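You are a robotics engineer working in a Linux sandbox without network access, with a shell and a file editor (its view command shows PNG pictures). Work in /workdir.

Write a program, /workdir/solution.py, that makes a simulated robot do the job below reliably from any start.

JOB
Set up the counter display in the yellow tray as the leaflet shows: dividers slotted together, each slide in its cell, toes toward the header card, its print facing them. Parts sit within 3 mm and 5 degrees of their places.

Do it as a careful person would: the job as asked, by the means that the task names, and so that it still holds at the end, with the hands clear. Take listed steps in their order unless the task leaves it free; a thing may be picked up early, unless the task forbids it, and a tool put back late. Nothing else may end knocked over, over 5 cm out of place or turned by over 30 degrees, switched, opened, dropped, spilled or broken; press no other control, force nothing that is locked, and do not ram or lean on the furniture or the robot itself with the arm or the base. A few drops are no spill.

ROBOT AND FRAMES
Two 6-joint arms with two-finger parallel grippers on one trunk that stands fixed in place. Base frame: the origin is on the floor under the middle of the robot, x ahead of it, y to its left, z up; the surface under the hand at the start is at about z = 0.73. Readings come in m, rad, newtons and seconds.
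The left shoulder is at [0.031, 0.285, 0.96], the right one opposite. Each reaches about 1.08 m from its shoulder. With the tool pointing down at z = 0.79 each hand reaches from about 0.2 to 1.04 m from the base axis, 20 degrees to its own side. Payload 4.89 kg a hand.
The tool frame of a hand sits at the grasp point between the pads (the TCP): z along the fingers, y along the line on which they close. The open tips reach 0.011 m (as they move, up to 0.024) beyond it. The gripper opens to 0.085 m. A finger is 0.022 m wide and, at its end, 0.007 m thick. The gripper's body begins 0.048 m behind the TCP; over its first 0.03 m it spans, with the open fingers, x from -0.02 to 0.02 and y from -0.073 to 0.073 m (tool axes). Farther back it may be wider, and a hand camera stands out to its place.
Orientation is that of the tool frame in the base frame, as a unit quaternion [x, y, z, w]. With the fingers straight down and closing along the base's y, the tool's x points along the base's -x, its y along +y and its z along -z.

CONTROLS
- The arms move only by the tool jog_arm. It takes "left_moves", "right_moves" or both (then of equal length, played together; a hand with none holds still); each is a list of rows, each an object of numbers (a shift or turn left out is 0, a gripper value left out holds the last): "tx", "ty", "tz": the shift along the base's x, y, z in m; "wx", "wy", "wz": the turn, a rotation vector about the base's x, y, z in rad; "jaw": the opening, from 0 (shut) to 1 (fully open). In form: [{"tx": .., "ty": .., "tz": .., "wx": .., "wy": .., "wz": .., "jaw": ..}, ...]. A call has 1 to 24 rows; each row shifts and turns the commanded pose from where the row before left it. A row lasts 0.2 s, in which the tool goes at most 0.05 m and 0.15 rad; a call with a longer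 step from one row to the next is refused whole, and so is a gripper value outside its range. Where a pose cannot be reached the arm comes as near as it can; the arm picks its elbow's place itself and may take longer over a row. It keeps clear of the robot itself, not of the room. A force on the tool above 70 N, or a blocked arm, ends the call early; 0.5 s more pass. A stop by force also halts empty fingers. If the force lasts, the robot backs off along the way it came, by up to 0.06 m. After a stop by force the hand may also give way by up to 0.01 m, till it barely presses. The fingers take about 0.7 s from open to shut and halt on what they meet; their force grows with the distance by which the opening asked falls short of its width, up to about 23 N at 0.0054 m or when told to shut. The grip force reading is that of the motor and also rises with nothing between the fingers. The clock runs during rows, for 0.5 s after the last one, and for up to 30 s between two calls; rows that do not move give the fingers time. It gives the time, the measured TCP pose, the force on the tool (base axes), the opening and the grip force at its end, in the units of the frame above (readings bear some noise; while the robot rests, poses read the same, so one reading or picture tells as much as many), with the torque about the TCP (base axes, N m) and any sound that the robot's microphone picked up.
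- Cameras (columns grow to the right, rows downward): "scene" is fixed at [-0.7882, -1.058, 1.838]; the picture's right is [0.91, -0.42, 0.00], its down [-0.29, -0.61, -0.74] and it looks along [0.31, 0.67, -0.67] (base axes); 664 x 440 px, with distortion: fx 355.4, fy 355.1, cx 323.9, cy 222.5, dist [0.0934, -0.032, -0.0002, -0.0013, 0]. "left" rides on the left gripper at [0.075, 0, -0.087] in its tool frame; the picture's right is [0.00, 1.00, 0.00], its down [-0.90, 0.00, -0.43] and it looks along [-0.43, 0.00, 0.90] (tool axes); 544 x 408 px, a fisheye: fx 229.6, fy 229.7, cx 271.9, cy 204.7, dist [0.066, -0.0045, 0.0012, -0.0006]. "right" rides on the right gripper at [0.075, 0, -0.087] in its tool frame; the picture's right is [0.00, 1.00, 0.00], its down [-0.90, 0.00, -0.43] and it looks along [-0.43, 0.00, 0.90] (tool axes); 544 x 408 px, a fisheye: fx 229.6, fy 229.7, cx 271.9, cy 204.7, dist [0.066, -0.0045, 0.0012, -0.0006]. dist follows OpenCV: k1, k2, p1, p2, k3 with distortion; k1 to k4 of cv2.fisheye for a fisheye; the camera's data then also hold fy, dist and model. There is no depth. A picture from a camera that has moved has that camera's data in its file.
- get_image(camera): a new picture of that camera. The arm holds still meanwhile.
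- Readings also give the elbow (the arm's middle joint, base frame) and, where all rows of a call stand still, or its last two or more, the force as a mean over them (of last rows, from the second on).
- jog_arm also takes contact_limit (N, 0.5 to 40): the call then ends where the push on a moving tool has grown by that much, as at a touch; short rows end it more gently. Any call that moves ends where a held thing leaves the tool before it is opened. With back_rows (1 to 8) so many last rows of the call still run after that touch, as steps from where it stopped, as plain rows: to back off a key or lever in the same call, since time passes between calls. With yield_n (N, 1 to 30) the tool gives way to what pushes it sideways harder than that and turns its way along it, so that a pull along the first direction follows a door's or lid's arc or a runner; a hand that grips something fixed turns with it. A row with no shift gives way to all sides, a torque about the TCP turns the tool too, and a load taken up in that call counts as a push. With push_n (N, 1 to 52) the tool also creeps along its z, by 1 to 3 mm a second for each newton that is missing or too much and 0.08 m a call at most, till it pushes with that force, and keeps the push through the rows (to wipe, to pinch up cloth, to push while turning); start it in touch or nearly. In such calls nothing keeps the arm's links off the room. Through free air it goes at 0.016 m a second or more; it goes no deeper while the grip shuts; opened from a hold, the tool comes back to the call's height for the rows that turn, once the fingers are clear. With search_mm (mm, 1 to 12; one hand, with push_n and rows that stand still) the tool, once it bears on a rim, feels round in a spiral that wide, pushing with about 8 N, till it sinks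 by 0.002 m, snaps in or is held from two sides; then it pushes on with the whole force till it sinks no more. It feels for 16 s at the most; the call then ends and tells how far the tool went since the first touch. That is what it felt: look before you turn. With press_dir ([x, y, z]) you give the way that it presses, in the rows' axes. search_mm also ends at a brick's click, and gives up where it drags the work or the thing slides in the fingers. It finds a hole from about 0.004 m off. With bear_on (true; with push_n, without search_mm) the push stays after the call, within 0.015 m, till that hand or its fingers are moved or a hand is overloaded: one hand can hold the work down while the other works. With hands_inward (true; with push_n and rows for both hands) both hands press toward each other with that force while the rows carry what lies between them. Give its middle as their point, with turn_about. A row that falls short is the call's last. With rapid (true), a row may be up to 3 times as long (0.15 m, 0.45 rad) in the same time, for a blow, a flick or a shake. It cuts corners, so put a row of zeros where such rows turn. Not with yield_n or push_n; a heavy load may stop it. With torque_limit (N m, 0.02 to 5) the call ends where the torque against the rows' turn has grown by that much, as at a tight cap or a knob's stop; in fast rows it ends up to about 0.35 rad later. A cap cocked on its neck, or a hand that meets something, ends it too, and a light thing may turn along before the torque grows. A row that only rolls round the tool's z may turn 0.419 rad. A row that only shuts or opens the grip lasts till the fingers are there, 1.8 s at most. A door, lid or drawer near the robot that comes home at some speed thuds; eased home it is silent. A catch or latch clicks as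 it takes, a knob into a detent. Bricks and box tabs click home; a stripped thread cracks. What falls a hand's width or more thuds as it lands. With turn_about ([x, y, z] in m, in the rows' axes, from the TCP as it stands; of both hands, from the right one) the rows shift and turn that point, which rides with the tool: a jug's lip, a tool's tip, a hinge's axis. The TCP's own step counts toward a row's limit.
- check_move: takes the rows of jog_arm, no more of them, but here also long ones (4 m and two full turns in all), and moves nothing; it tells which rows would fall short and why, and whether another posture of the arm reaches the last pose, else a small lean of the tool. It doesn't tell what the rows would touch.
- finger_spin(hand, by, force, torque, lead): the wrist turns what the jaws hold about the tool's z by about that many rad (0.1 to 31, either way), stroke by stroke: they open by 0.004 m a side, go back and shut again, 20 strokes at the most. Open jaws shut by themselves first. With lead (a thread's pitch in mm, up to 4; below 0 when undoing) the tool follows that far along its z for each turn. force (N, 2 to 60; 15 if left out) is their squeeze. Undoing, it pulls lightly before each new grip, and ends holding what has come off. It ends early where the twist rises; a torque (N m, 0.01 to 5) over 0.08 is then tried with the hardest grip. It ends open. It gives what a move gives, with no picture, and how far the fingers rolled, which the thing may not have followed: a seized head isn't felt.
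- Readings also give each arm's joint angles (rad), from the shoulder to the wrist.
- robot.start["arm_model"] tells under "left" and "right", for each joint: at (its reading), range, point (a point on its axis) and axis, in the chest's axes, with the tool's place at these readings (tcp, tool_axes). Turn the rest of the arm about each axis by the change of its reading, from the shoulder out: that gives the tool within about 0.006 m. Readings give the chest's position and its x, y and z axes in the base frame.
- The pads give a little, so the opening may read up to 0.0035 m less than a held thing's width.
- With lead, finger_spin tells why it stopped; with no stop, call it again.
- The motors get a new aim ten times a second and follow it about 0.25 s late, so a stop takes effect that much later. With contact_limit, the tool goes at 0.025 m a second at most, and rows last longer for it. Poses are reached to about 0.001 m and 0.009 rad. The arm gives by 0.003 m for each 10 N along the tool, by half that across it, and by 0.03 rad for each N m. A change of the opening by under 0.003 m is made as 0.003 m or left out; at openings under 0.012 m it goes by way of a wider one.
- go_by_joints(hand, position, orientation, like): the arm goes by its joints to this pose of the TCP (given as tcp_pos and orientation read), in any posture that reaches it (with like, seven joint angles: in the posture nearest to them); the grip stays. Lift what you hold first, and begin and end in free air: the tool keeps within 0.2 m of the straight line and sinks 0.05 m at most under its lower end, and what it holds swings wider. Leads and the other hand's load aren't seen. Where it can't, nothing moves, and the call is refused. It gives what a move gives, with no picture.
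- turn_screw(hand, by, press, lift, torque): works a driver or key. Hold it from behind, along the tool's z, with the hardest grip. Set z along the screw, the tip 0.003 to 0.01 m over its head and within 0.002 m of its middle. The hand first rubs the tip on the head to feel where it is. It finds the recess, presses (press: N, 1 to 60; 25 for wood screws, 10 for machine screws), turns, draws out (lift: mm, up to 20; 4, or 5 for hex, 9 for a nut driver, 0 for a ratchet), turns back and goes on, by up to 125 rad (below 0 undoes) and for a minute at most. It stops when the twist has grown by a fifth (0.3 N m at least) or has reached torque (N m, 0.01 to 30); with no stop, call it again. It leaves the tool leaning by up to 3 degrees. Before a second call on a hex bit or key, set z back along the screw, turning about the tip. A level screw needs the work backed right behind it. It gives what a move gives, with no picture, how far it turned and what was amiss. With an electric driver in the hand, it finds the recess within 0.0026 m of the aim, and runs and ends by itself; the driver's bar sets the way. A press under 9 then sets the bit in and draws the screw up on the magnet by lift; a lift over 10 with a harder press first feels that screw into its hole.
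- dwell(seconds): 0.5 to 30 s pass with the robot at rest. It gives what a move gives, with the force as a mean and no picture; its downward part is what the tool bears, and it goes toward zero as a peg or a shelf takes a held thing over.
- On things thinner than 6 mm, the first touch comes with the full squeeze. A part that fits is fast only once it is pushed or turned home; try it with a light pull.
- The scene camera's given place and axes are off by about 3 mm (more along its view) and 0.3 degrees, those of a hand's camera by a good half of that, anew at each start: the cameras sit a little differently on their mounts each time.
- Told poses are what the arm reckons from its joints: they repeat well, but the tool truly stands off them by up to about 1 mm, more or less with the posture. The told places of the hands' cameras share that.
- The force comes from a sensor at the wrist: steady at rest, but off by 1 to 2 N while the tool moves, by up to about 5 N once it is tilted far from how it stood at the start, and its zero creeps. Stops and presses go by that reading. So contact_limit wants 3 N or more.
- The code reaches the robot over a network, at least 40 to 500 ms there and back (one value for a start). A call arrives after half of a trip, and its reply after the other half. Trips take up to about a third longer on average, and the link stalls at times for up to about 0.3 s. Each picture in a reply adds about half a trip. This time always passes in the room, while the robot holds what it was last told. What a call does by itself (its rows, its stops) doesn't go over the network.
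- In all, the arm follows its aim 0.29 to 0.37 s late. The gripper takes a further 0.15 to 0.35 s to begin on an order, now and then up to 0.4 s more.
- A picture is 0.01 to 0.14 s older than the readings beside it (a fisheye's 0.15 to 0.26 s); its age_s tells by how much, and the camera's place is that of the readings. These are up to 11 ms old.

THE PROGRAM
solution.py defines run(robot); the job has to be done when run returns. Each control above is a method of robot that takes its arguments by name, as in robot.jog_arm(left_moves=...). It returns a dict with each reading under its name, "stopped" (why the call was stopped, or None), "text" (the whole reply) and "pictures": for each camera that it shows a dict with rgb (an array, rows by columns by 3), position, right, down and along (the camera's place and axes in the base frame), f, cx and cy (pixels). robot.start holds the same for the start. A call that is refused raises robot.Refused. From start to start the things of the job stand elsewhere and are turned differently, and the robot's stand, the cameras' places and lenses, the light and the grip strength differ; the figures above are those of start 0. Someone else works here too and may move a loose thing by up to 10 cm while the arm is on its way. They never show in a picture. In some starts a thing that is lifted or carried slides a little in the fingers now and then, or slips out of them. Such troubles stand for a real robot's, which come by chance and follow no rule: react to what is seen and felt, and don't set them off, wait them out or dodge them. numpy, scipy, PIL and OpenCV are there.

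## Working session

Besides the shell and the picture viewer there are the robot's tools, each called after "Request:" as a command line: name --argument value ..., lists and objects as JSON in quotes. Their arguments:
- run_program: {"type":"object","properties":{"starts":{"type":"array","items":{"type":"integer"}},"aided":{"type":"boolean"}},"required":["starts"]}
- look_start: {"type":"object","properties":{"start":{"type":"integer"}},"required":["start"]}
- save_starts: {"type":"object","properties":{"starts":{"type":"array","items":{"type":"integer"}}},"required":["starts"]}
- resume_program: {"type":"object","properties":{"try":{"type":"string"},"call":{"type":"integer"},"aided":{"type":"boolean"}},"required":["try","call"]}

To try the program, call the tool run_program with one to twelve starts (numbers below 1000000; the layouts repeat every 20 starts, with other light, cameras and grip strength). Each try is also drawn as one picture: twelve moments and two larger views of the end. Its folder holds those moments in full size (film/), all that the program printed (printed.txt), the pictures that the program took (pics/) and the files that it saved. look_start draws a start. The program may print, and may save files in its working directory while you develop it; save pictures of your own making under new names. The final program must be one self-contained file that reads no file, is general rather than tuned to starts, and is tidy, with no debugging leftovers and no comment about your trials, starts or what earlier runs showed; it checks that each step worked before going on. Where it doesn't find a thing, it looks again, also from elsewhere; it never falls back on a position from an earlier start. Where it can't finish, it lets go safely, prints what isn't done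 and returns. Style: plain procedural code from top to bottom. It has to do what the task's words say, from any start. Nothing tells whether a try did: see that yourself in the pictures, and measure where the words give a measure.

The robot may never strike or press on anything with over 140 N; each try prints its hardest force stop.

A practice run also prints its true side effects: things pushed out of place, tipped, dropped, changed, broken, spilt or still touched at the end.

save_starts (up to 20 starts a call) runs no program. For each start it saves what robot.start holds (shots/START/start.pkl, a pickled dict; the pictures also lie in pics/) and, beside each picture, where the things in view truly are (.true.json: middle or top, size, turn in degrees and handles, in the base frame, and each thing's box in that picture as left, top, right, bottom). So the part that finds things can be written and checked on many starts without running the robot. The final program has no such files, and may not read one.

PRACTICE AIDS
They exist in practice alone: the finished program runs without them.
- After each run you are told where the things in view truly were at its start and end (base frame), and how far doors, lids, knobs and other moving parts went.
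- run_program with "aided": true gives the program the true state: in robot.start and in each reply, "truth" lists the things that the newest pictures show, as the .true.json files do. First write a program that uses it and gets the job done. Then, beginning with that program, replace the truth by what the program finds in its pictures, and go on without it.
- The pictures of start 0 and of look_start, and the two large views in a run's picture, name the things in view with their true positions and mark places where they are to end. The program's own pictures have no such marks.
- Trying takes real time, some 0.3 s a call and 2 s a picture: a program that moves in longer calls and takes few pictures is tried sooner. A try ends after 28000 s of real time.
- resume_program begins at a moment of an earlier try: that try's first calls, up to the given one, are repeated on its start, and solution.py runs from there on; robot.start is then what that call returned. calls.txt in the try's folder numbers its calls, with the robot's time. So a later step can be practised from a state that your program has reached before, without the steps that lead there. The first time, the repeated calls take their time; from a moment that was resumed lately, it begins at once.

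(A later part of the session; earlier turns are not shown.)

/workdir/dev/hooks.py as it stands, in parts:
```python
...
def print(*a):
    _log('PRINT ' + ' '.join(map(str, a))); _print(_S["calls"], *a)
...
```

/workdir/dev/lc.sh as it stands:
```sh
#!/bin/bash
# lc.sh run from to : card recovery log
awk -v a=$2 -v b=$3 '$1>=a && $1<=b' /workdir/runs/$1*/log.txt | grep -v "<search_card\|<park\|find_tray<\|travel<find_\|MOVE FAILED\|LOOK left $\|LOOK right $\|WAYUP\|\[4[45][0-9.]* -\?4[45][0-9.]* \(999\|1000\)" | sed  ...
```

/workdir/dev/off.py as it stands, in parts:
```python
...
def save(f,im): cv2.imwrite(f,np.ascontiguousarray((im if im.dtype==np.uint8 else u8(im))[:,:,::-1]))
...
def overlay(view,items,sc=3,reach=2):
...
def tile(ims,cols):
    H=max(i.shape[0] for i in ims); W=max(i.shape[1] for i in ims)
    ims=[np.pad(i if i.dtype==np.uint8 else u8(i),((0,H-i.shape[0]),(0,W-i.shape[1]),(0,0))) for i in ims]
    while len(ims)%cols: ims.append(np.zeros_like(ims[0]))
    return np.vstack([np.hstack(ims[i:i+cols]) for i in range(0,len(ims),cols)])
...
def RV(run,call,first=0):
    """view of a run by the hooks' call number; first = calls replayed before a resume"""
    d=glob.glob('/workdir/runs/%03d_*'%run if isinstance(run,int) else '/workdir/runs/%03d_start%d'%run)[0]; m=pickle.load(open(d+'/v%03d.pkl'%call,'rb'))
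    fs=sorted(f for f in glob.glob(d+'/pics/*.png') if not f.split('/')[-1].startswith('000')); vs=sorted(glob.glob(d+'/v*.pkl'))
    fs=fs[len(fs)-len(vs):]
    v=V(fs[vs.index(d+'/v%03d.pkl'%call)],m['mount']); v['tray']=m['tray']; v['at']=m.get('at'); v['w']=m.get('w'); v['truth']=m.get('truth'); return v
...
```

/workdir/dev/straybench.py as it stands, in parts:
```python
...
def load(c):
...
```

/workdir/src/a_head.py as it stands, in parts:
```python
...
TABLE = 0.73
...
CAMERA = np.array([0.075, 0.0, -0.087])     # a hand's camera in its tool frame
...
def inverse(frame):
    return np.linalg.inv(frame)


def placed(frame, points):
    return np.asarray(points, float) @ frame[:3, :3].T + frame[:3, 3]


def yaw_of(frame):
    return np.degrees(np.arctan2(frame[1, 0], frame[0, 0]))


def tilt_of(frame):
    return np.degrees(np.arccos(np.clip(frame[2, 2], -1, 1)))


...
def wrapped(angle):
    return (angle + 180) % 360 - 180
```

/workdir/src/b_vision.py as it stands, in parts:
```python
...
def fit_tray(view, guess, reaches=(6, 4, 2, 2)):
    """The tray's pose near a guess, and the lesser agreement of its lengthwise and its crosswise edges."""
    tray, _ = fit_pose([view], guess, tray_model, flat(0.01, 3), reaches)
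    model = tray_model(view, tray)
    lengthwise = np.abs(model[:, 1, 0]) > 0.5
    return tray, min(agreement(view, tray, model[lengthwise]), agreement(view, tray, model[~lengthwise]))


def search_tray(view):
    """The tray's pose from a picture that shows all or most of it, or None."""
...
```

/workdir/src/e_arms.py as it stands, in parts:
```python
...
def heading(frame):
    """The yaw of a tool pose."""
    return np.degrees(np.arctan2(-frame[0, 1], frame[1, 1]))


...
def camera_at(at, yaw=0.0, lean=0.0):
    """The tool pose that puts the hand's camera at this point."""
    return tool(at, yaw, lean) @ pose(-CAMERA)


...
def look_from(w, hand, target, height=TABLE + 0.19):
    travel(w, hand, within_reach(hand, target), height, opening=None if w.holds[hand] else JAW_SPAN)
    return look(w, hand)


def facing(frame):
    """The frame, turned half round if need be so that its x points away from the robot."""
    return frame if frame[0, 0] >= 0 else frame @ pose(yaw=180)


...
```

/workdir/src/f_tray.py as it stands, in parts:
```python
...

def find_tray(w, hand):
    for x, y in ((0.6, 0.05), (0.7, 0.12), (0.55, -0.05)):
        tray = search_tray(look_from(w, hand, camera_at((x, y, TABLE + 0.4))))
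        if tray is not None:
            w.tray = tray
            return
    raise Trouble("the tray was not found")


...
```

View /tmp/o.png

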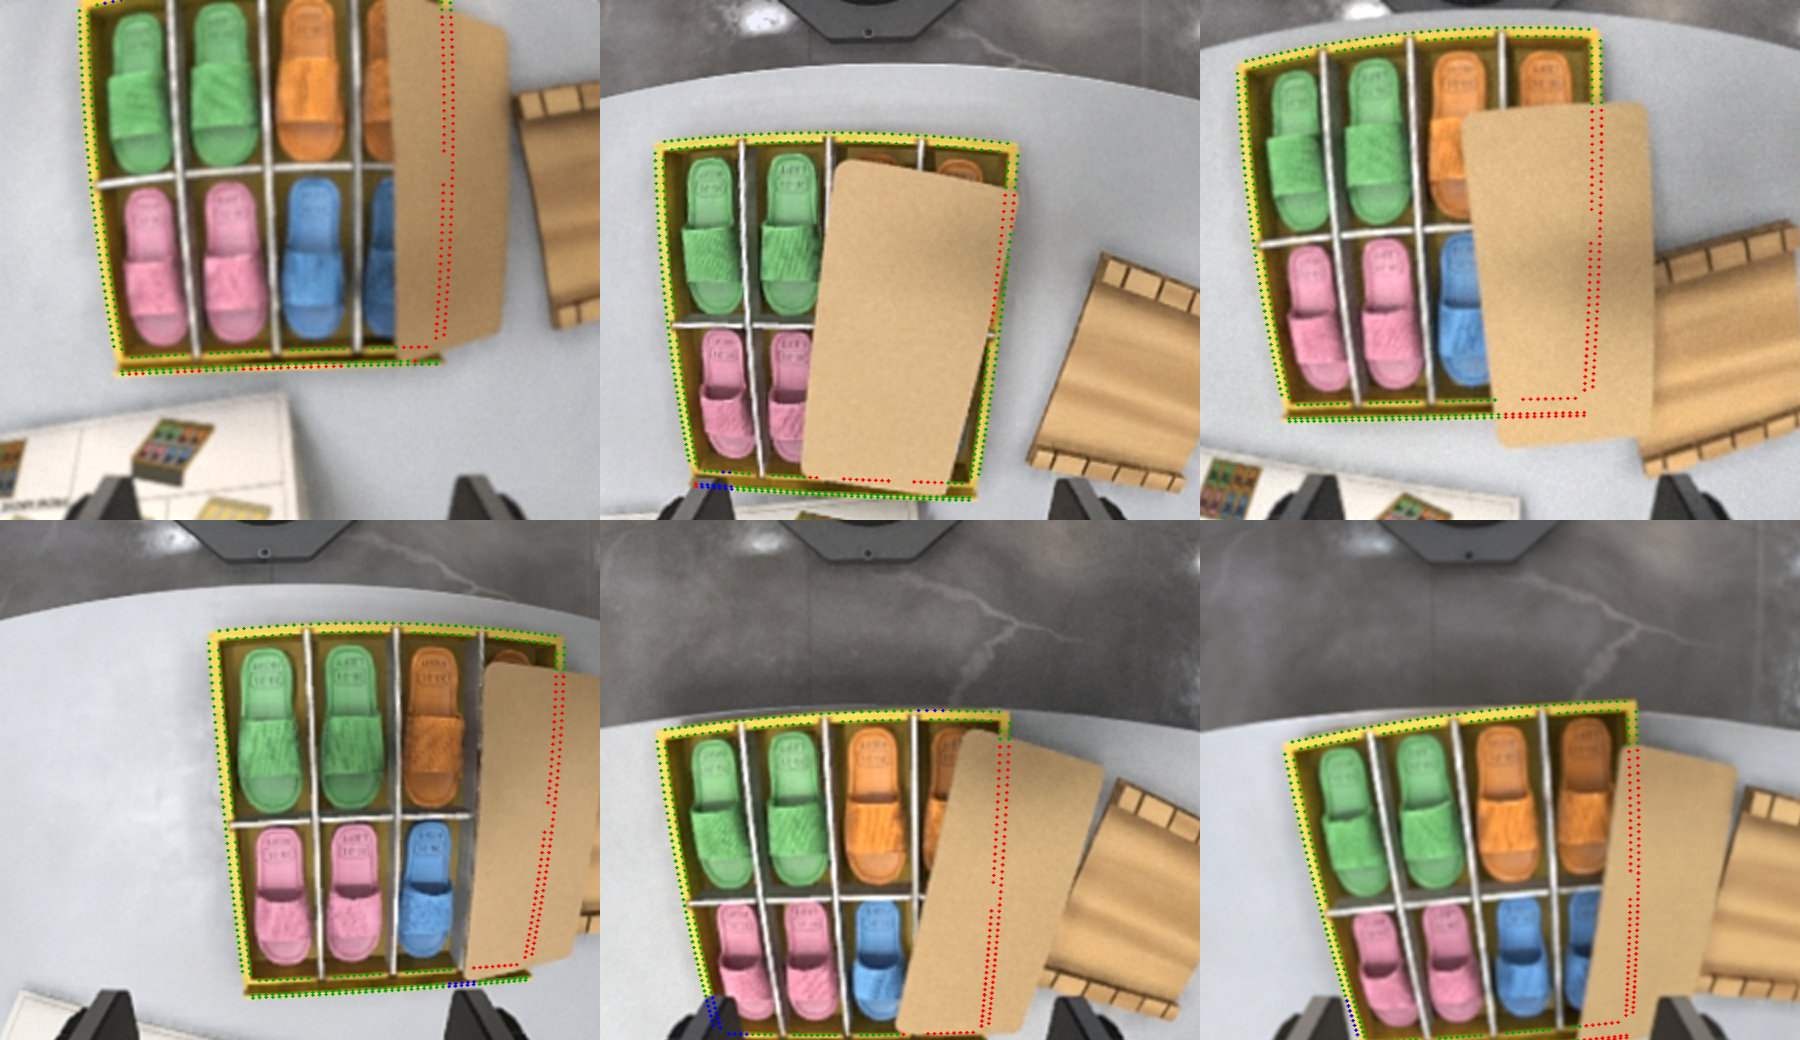

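```bash
cd /workdir && python3 - <<'E'
def sub(f,a,b):
    s=open(f).read(); assert s.count(a)==1,(f,a,s.count(a)); open(f,'w').write(s.replace(a,b))
sub('src/f_tray.py','''def find_tray(w, hand):
    for x, y in ((0.6, 0.05), (0.7, 0.12), (0.55, -0.05)):
        tray = search_tray(look_from(w, hand, camera_at((x, y, TABLE + 0.4))))
''','''def find_tray(w, hand):
    """Looks for the tray where it was, even if a fallen card hides one of its walls, and then all over the table."""
    for x, y in ((0.6, 0.05), (0.7, 0.12), (0.55, -0.05)):
        view = look_from(w, hand, camera_at((x, y, TABLE + 0.4)))
        tray, share = (None, 0) if w.tray is None else fit_tray(view, w.tray, (14, 8, 4, 2))
        if share < 0.42:
            tray = search_tray(view)
''')
E
dev/lc.sh 037_start503 140 240 190 | head -70
```

```text
141  333 best_of: CARD [810.0 165.7 768.3] y13.9 p0.3 r2.4 sh0.94
141  333 best_of: CARD [807.3 165.6 762.5] y13.9 p-0.1 r4.1 sh0.81
141  333 best_of: CARD [812.1 165.5 768.0] y13.3 p0.9 r-5.0 sh0.80
142  343 travel: l [777.6 156.7 920.3] h14.0 F[0.3, 1.0, 0.5] w18.0 g0.1 
143  348 reach_for_card: l [778.0 156.9 824.4] h14.0 F[0.0, 0.0, 0.4] w18.0 g0.0 
144  353 feel: l [778.5 156.7 789.6] h14.0 F[0.3, 0.3, 0.3] w18.0 g0.1 
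145  355 grasp: l [778.5 156.7 789.7] h14.0 F[0.3, 0.3, 0.3] w2.9 g37.1 
146  357 lift_card: l [778.1 156.7 837.3] h14.0 F[0.1, 0.3, -0.1] w0.0 g33.2 STOP row 8 the held thing left the tool
146  357 PRINT Trying again: the left hand did not get to its place (row 8 the held thing left the tool
160  386 best_of: CARD [808.4 166.3 769.5] y14.0 p-0.3 r-0.6 sh0.92
160  386 best_of: CARD [808.8 166.2 770.1] y14.0 p-0.1 r-0.3 sh0.93
160  386 best_of: CARD [809.0 166.4 770.1] y14.0 r-0.1 sh0.93
161  396 travel: l [840.3 174.5 919.6] h14.0 F[-0.2, 0.2, 0.2] w18.0 g0.1 
162  400 reach_for_card: l [840.1 174.5 826.8] h14.0 F[0.2, 0.5, 0.4] w18.0 g0.0 
163  405 feel: l [840.0 174.4 790.3] h14.0 F[-0.2, 0.2, 0.3] w18.0 g0.1 
164  407 grasp: l [840.0 174.4 790.3] h14.0 F[-0.3, -0.2, 0.6] w2.9 g37.1 
165  409 lift_card: l [840.2 174.3 836.4] h14.0 F[-0.4, 0.3, -0.3] w2.9 g37.3 
165  409 RECOVERED tries 2
166  412 insert_card: l [705.9 -59.1 836.6] h14.0 F[-0.1, 0.4, 0.1] w2.9 g36.7 
167  414 insert_card: l [705.4 -67.6 829.5] h1.5 F[-0.1, 0.3, 0.0] w2.9 g37.2 
168  414 insert_card: LOOK left one-slo[0.673, -0.068, 0.808] y1 t0
168  414 see_tray: tray [673.6 -67.5 730.0] y1.4 sh0.24
168  414 PRINT Trying again: the tray is not where it was.
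172  428 RECOVERED tries 1
173  434 insert_card: l [706.5 -67.8 1080.6] h-0.0 F[-0.3, 0.6, 0.2] w2.9 g36.8 
174  437 insert_card: l [705.4 -69.0 829.4] h1.0 F[-0.2, 0.2, 0.4] w2.9 g36.7 
175  437 insert_card: LOOK left one-slo[0.673, -0.07, 0.806] y1 t3
175  437 see_tray: tray [674.5 -67.7 730.0] y1.3 sh0.24
175  437 PRINT Trying again: the tray is not where it was.
179  452 RECOVERED tries 1
180  457 insert_card: l [707.5 -68.2 1080.1] h-0.1 F[-0.4, 0.4, 0.1] w2.9 g37.0 
181  460 insert_card: l [705.3 -67.9 831.0] h0.9 F[-0.1, 0.3, 0.2] w2.9 g36.6 
182  460 see_tray: tray [674.7 -67.8 730.0] y1.3 sh0.16
182  460 PRINT Trying again: the tray is not where it was.
186  474 RECOVERED tries 1
187  479 insert_card: l [708.0 -69.1 1080.4] h0.5 F[-0.1, 0.1, 0.1] w2.9 g36.9 
188  483 insert_card: l [705.3 -68.2 829.4] h1.0 F[0.3, 0.3, 0.1] w2.9 g37.5 
189  483 see_tray: tray [674.2 -67.5 730.0] y1.3 sh0.16
189  483 PRINT Trying again: the tray is not where it was.
193  497 RECOVERED tries 1
194  502 insert_card: l [708.0 -68.6 1080.4] h-0.0 F[0.1, 0.5, 0.2] w2.9 g36.6 
195  505 insert_card: l [705.5 -68.3 829.4] h1.0 F[-0.2, 0.2, 0.5] w2.9 g36.6 
196  505 insert_card: LOOK left one-slo[0.674, -0.069, 0.803] y1 t9
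196  505 see_tray: tray [674.1 -67.5 730.0] y1.3 sh0.24
196  505 PRINT Trying again: the tray is not where it was.
200  520 RECOVERED tries 1
201  525 insert_card: l [708.3 -69.4 1080.6] h-0.0 F[-0.4, 0.3, 0.1] w2.9 g37.3 
202  528 insert_card: l [705.2 -68.5 830.0] h1.0 F[-0.3, 0.1, 0.8] w2.9 g36.8 
203  528 see_tray: tray [674.0 -67.7 730.0] y1.3 sh0.28
203  528 PRINT Trying again: the tray is not where it was.
207  543 RECOVERED tries 1
208  548 insert_card: l [706.7 -69.6 1080.5] h-0.0 F[-0.2, 0.1, 0.3] w2.9 g37.0 
209  551 insert_card: l [705.8 -68.5 829.9] h1.1 F[-0.4, 0.3, 0.3] w2.9 g36.6 
210  551 see_tray: tray [674.0 -67.7 730.0] y1.4 sh0.16
210  551 PRINT Trying again: the tray is not where it was.
214  566 RECOVERED tries 1
215  571 insert_card: l [707.0 -67.6 1079.5] h-0.0 F[-0.4, 0.5, -0.1] w2.9 g36.9 
216  574 insert_card: l [705.1 -69.0 830.2] h1.0 F[-0.2, 0.2, 0.4] w2.9 g36.6 
217  574 see_tray: tray [674.0 -67.8 730.0] y1.4 sh0.16
217  574 PRINT Trying again: the tray is not where it was.
221  588 RECOVERED tries 1
222  594 insert_card: l [706.2 -68.3 1079.9] h0.0 F[-0.5, 0.8, -0.1] w2.9 g36.5 
223  597 insert_card: l [705.5 -68.6 830.3] h1.0 F[-0.2, 0.3, 0.6] w2.9 g36.8 
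224  597 see_tray: tray [674.4 -67.7 730.0] y1.3 sh0.16
224  597 PRINT Trying again: the tray is not where it was.
228  611 RECOVERED tries 1
229  616 insert_card: l [708.5 -69.0 1080.2] h0.1 F[0.0, 0.4, 0.2] w2.9 g37.1 
230  620 insert_card: l [705.7 -69.2 830.6] h1.1 F[-0.3, 0.5, 0.3] w2.9 g36.7 
231  620 see_tray: tray [674.6 -67.7 730.0] y1.3 sh0.16
231  620 PRINT Trying again: the tray is not where it was.
```

```bash
cd /workdir && cat > /tmp/a.py <<'E'
exec(open('/workdir/dev/off.py').read())
import re
rows=[]
for d in sorted(glob.glob('/workdir/runs/03[27]_*')):
    st=int(d.split('start')[1]); run=int(d.split('/')[-1][:3]); seen=set()
    for l in open(d+'/log.txt'):
        m=re.search(r'see_tray<insert_card: tray.* sh(\S+)',l)
        if m:
            c=int(l.split()[0]); w=SimpleNamespace(**pickle.load(open(d+'/v%03d.pkl'%c,'rb'))['w'])
            cam=placed(inverse(facing(w.tray)),placed(w.at['left'],CAMERA)); key=(w.card,tuple(np.round(cam*100)))
            if key in seen: continue
            seen.add(key); rows.append((float(m.group(1)),run,st,c,w.card,np.round(cam*1000),round(wrapped(heading(w.at['left'])-yaw_of(facing(w.tray)))),round(180-tilt_of(w.at['left']))))
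for r in sorted(rows,key=lambda r:r[0])[:22]: print(r)
print(len(rows))
ims=[]
for r in sorted(rows,key=lambda r:r[0])[:8:2]:
    v=RV((r[1],r[2]),r[3]); t,sh=fit_tray(v,v['tray']); ims.append(cv2.resize(overlay(v,[(t,tray_model)],2),None,fx=0.7,fy=0.7,interpolation=cv2.INTER_AREA))
save('/tmp/o.png',tile(ims,2))
E
python3 /tmp/a.py
```

```text
(0.16, 37, 516, 221, 'long', array([-43.,   1., 187.]), 0, 0)
(0.16, 37, 516, 340, 'long', array([-45.,  -0., 187.]), 0, 0)
(0.24, 37, 503, 168, 'long', array([-44.,  -1., 186.]), 0, 0)
(0.4, 37, 503, 55, 'cross', array([ -2.,  43., 192.]), -90, 0)
(0.52, 37, 509, 110, 'cross', array([ -2.,  42., 194.]), -90, 0)
(0.66, 32, 413, 122, 'long', array([-246.,  -67.,  145.]), 0, 28)
(0.78, 32, 401, 371, 'header', array([142.,  75., 287.]), -90, 0)
(0.79, 32, 406, 290, 'header', array([142.,  95., 266.]), -90, 15)
(0.79, 32, 415, 307, 'header', array([141.,  95., 264.]), -90, 15)
(0.8, 32, 402, 325, 'header', array([142., 148., 238.]), -90, 30)
(0.8, 32, 407, 378, 'header', array([141.,  96., 265.]), -90, 15)
(0.81, 32, 413, 346, 'header', array([-142.,  -74.,  287.]), 90, 0)
(0.82, 32, 419, 399, 'header', array([140.,  15., 247.]), -90, 28)
(0.84, 32, 400, 59, 'long', array([-99., -67., 188.]), 0, 0)
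(0.84, 37, 501, 672, 'header', array([141.,  75., 288.]), -90, 0)
(0.84, 37, 505, 709, 'header', array([-142.,   25.,  293.]), 90, 0)
(0.86, 32, 400, 350, 'header', array([141.,  75., 287.]), -90, 0)
(0.86, 32, 412, 620, 'header', array([141.,  75., 286.]), -90, 0)
(0.87, 32, 404, 303, 'header', array([141.,  75., 287.]), -90, 0)
(0.89, 37, 500, 56, 'cross', array([ -0., 108., 187.]), -90, 0)
(0.9, 32, 402, 125, 'long', array([-249.,   67.,  146.]), 0, 28)
(0.92, 32, 401, 144, 'long', array([-249.,   65.,  146.]), 0, 28)
108
```

View /tmp/o.png

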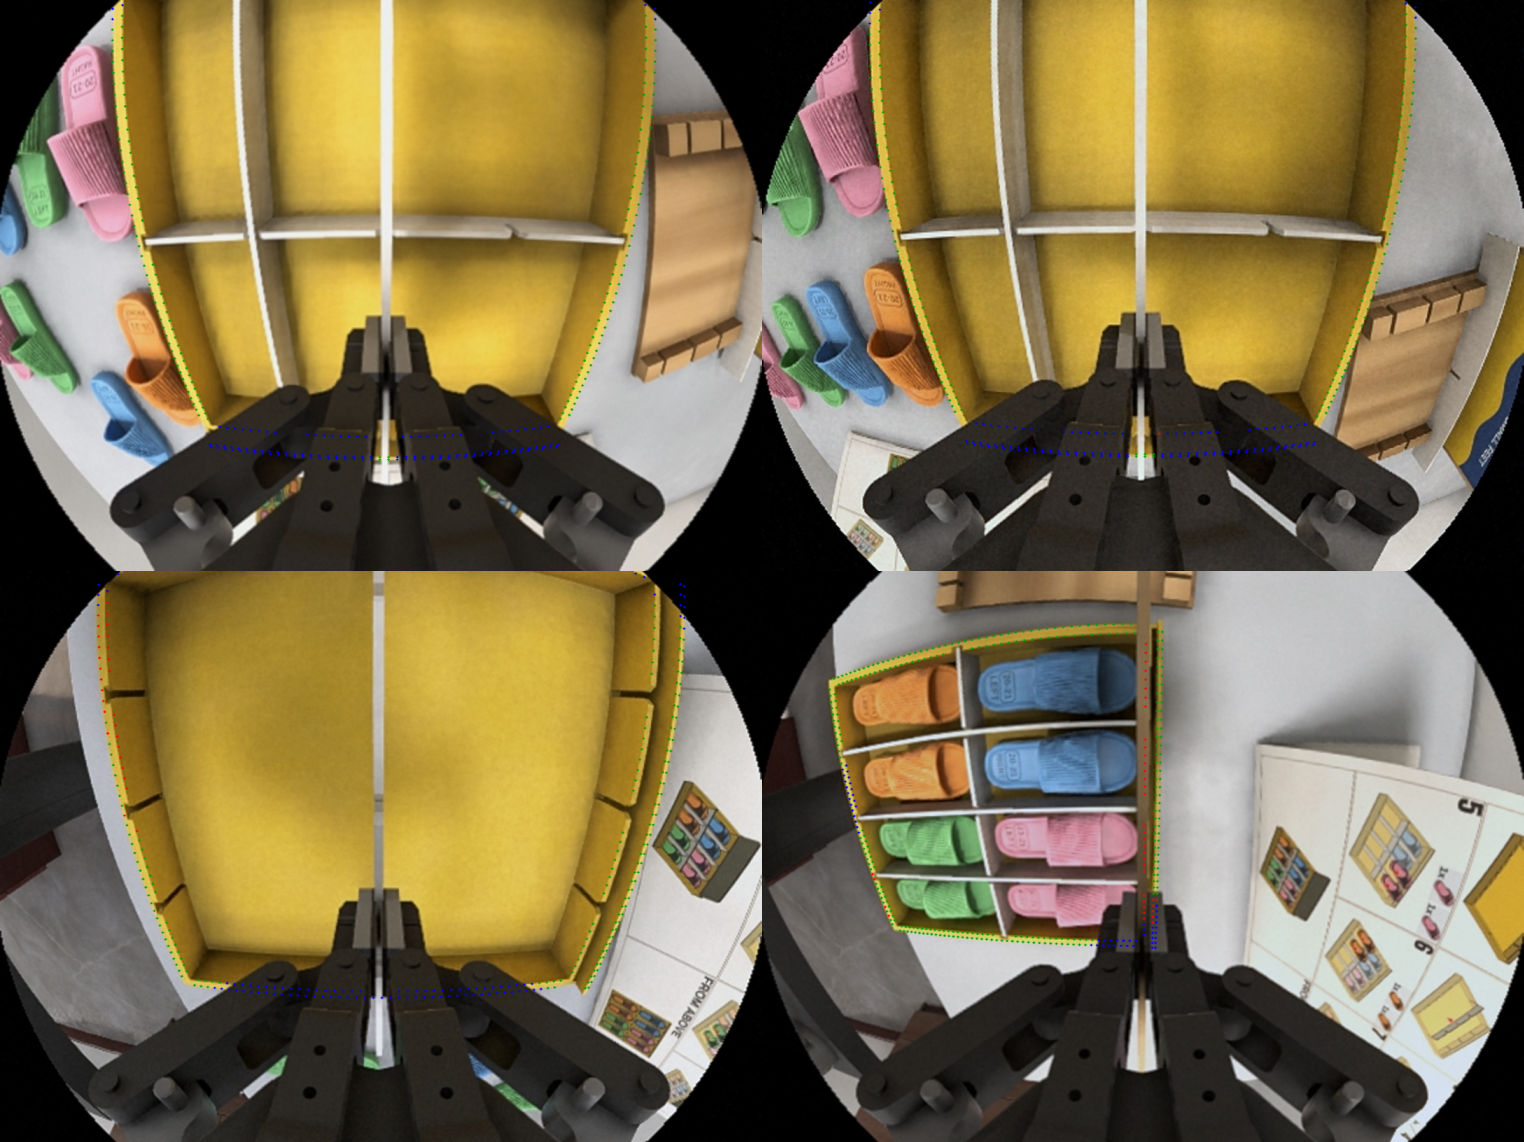

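```bash
cd /workdir; wc -l src/*.py; cat src/a_head.py; cat mk.sh
```

```text
  118 src/a_head.py
  199 src/b_vision.py
  214 src/c_cards.py
  118 src/d_slides.py
  154 src/e_arms.py
   89 src/f_tray.py
  458 src/g_cards.py
  264 src/h_slides.py
   91 src/i_run.py
 1705 total
"""Set up the counter display: four dividers, eight slides and the header card, in the leaflet's order."""
from itertools import product
from types import SimpleNamespace

import cv2
import numpy as np
from scipy.ndimage import label
from scipy.optimize import least_squares
from scipy.spatial.transform import Rotation

# Lengths are in m and angles in degrees. A pose is a 4 x 4 matrix in the base frame.
TABLE = 0.73
X, Y, Z = np.eye(3)
CAMERA = np.array([0.075, 0.0, -0.087])     # a hand's camera in its tool frame
JAW_SPAN = 0.085
SIDE = {"left": 1, "right": -1}
OTHER = {"left": "right", "right": "left"}
TRIES = 10
SPARE = 0.010                               # stretch that an arm keeps in hand

# Tray frame: on the table under the tray's middle, x toward the header slot.
TRAY_X, TRAY_Y = 0.1535, 0.1395
WALL, LINER = 0.003, 0.004
FLOOR, RIM, BACK_RIM = 0.004, 0.040, 0.052
CROSS_X, SLOT_X = -0.002, 0.1485
CELL_X, CELL_Y = 0.146, 0.067               # pitch of the cells

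# Card frames: in the middle of the lower edge, x along the card. The header's print faces -y.
CARD, SLOT = 0.003, 0.004
DIVIDER_HIGH, HEADER_HIGH = 0.034, 0.135
LENGTH = {"cross": 0.272, "long": 0.296, "header": 0.270}
HIGH = {"cross": DIVIDER_HIGH, "long": DIVIDER_HIGH, "header": HEADER_HIGH}
NOTCHES = {"cross": (-CELL_Y, 0, CELL_Y), "long": (0,), "header": ()}      # x of the slots cut into each card
NOTCH_Z = {"cross": 0.024, "long": 0.009, "header": 0.0}

# Stand frame: on the table under the stand's middle, x along its cards, y toward the header.
STAND_X, STAND_Y, STAND_BASE, STAND_RAIL = 0.105, 0.096, 0.008, 0.022
STAND_END = ((STAND_X, STAND_RAIL), (0.110, STAND_BASE), (0.110, 0.0))     # x and z of its end's corners
STAND_SLOTS, HEADER_SLOT = (-0.076, -0.038, 0.0, 0.038), 0.076

# Slide frame: under the middle of the sole, x toward the toes.
STRAP, STRAP_LONG = 0.0135, 0.0476          # x of the strap's middle, and its length
SLIDE_OPEN, SLIDE_SHUT = 0.066, 0.031
CARRY = 0.062                               # height of a carried slide above its place
# For each colour: its hues; its hues and least saturation where a picture is overexposed;
# and the mix of red, green and blue that sets it off from grey and yellow.
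HUES = {"blue": (190, 230), "pink": (315, 355), "orange": (15, 38), "green": (95, 150)}
PALE = {"blue": (175, 230, 0.15), "pink": (295, 355, 0.05), "orange": (15, 62, 0.22), "green": (95, 160, 0.1)}
TINT = {"blue": (-1, 0, 1), "pink": (1, -1.5, 0.5), "orange": (1.3, -1.4, 0.1), "green": (-0.8, 1.1, -0.3)}
# The pen strokes (mm; right, down, right, down ...) of the word on a slide's heel.
WORDS = {"left": ((-9.4, -2.7, -9.4, 2.7, -6.0, 2.7), (-0.9, -2.7, -4.1, -2.7, -4.1, 2.7, -0.9, 2.7), (-4.1, 0, -1.1, 0),
                  (4.6, -2.7, 1.4, -2.7, 1.4, 2.7), (1.4, 0, 4.4, 0), (5.8, -2.7, 10.2, -2.7), (8.0, -2.7, 8.0, 2.7)),
         "right": ((-10.1, 1.9, -10.1, -2.4, -8.2, -2.4, -7.6, -1.3, -8.3, -0.2, -10.1, -0.2), (-8.5, -0.2, -7.3, 1.9),
                   (-5.6, -2.4, -5.6, 1.9), (-0.6, -2.2, -2.6, -2.4, -3.8, -1.1, -3.8, 0.8, -2.6, 1.9, -0.6, 1.7, -0.6, 0),
                   (1.3, -2.4, 1.3, 1.9), (1.3, -0.3, 4.4, -0.3), (4.4, -2.4, 4.4, 1.9), (6.1, -2.4, 10.0, -2.4),
                   (8.1, -2.4, 8.1, 1.9))}
YELLOW, BROWN, WHITE, LIGHT, ANY = (0.5, 0.5, -1), (1, 0, -1), (0, 0, 1), (0.5, 0.5, 0), (0, 0, 0)


class Trouble(Exception):
    """A step that could not be done."""


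# ---------------------------------------------------------------- poses

def pose(at=(0, 0, 0), yaw=0.0, pitch=0.0, roll=0.0):
    matrix = np.eye(4)
    matrix[:3, :3] = Rotation.from_euler("ZYX", [yaw, pitch, roll], degrees=True).as_matrix()
    matrix[:3, 3] = at
    return matrix


HEADER_PLACE = pose((SLOT_X, 0, FLOOR), -90)        # in the tray's frame
PASSING = pose((0.55, 0.05, TABLE + 0.28), 45)      # a card passes between the hands along this frame's x


def step_pose(step):
    """The pose given by a shift and a rotation vector (rad)."""
    matrix = np.eye(4)
    matrix[:3, :3] = Rotation.from_rotvec(step[3:]).as_matrix()
    matrix[:3, 3] = step[:3]
    return matrix


def tool(at, yaw=0.0, lean=0.0):
    """A tool pose: fingers down, closing along y, camera toward -x; lean brings the wrist toward -x."""
    return pose(at, yaw) @ pose(pitch=180 - lean)


def shifted(frame, by):
    return pose(by) @ frame


def inverse(frame):
    return np.linalg.inv(frame)


def placed(frame, points):
    return np.asarray(points, float) @ frame[:3, :3].T + frame[:3, 3]


def yaw_of(frame):
    return np.degrees(np.arctan2(frame[1, 0], frame[0, 0]))


def tilt_of(frame):
    return np.degrees(np.arccos(np.clip(frame[2, 2], -1, 1)))


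def gap(one, other):
    """Distance and angle between two poses."""
    turn = Rotation.from_matrix(one[:3, :3].T @ other[:3, :3]).magnitude()
    return np.linalg.norm(one[:3, 3] - other[:3, 3]), np.degrees(turn)


def wrapped(angle):
    return (angle + 180) % 360 - 180

#!/bin/bash
# mk.sh final | mk.sh [extra dev file]
cd /workdir
if [ "$1" = final ]; then cat src/*.py > solution.py; else cat src/*.py dev/hooks.py $1 > solution.py; fi
python3 -c "import ast;ast.parse(open('solution.py').read())"; python3 -m pyflakes solution.py 2>/dev/null | head
```

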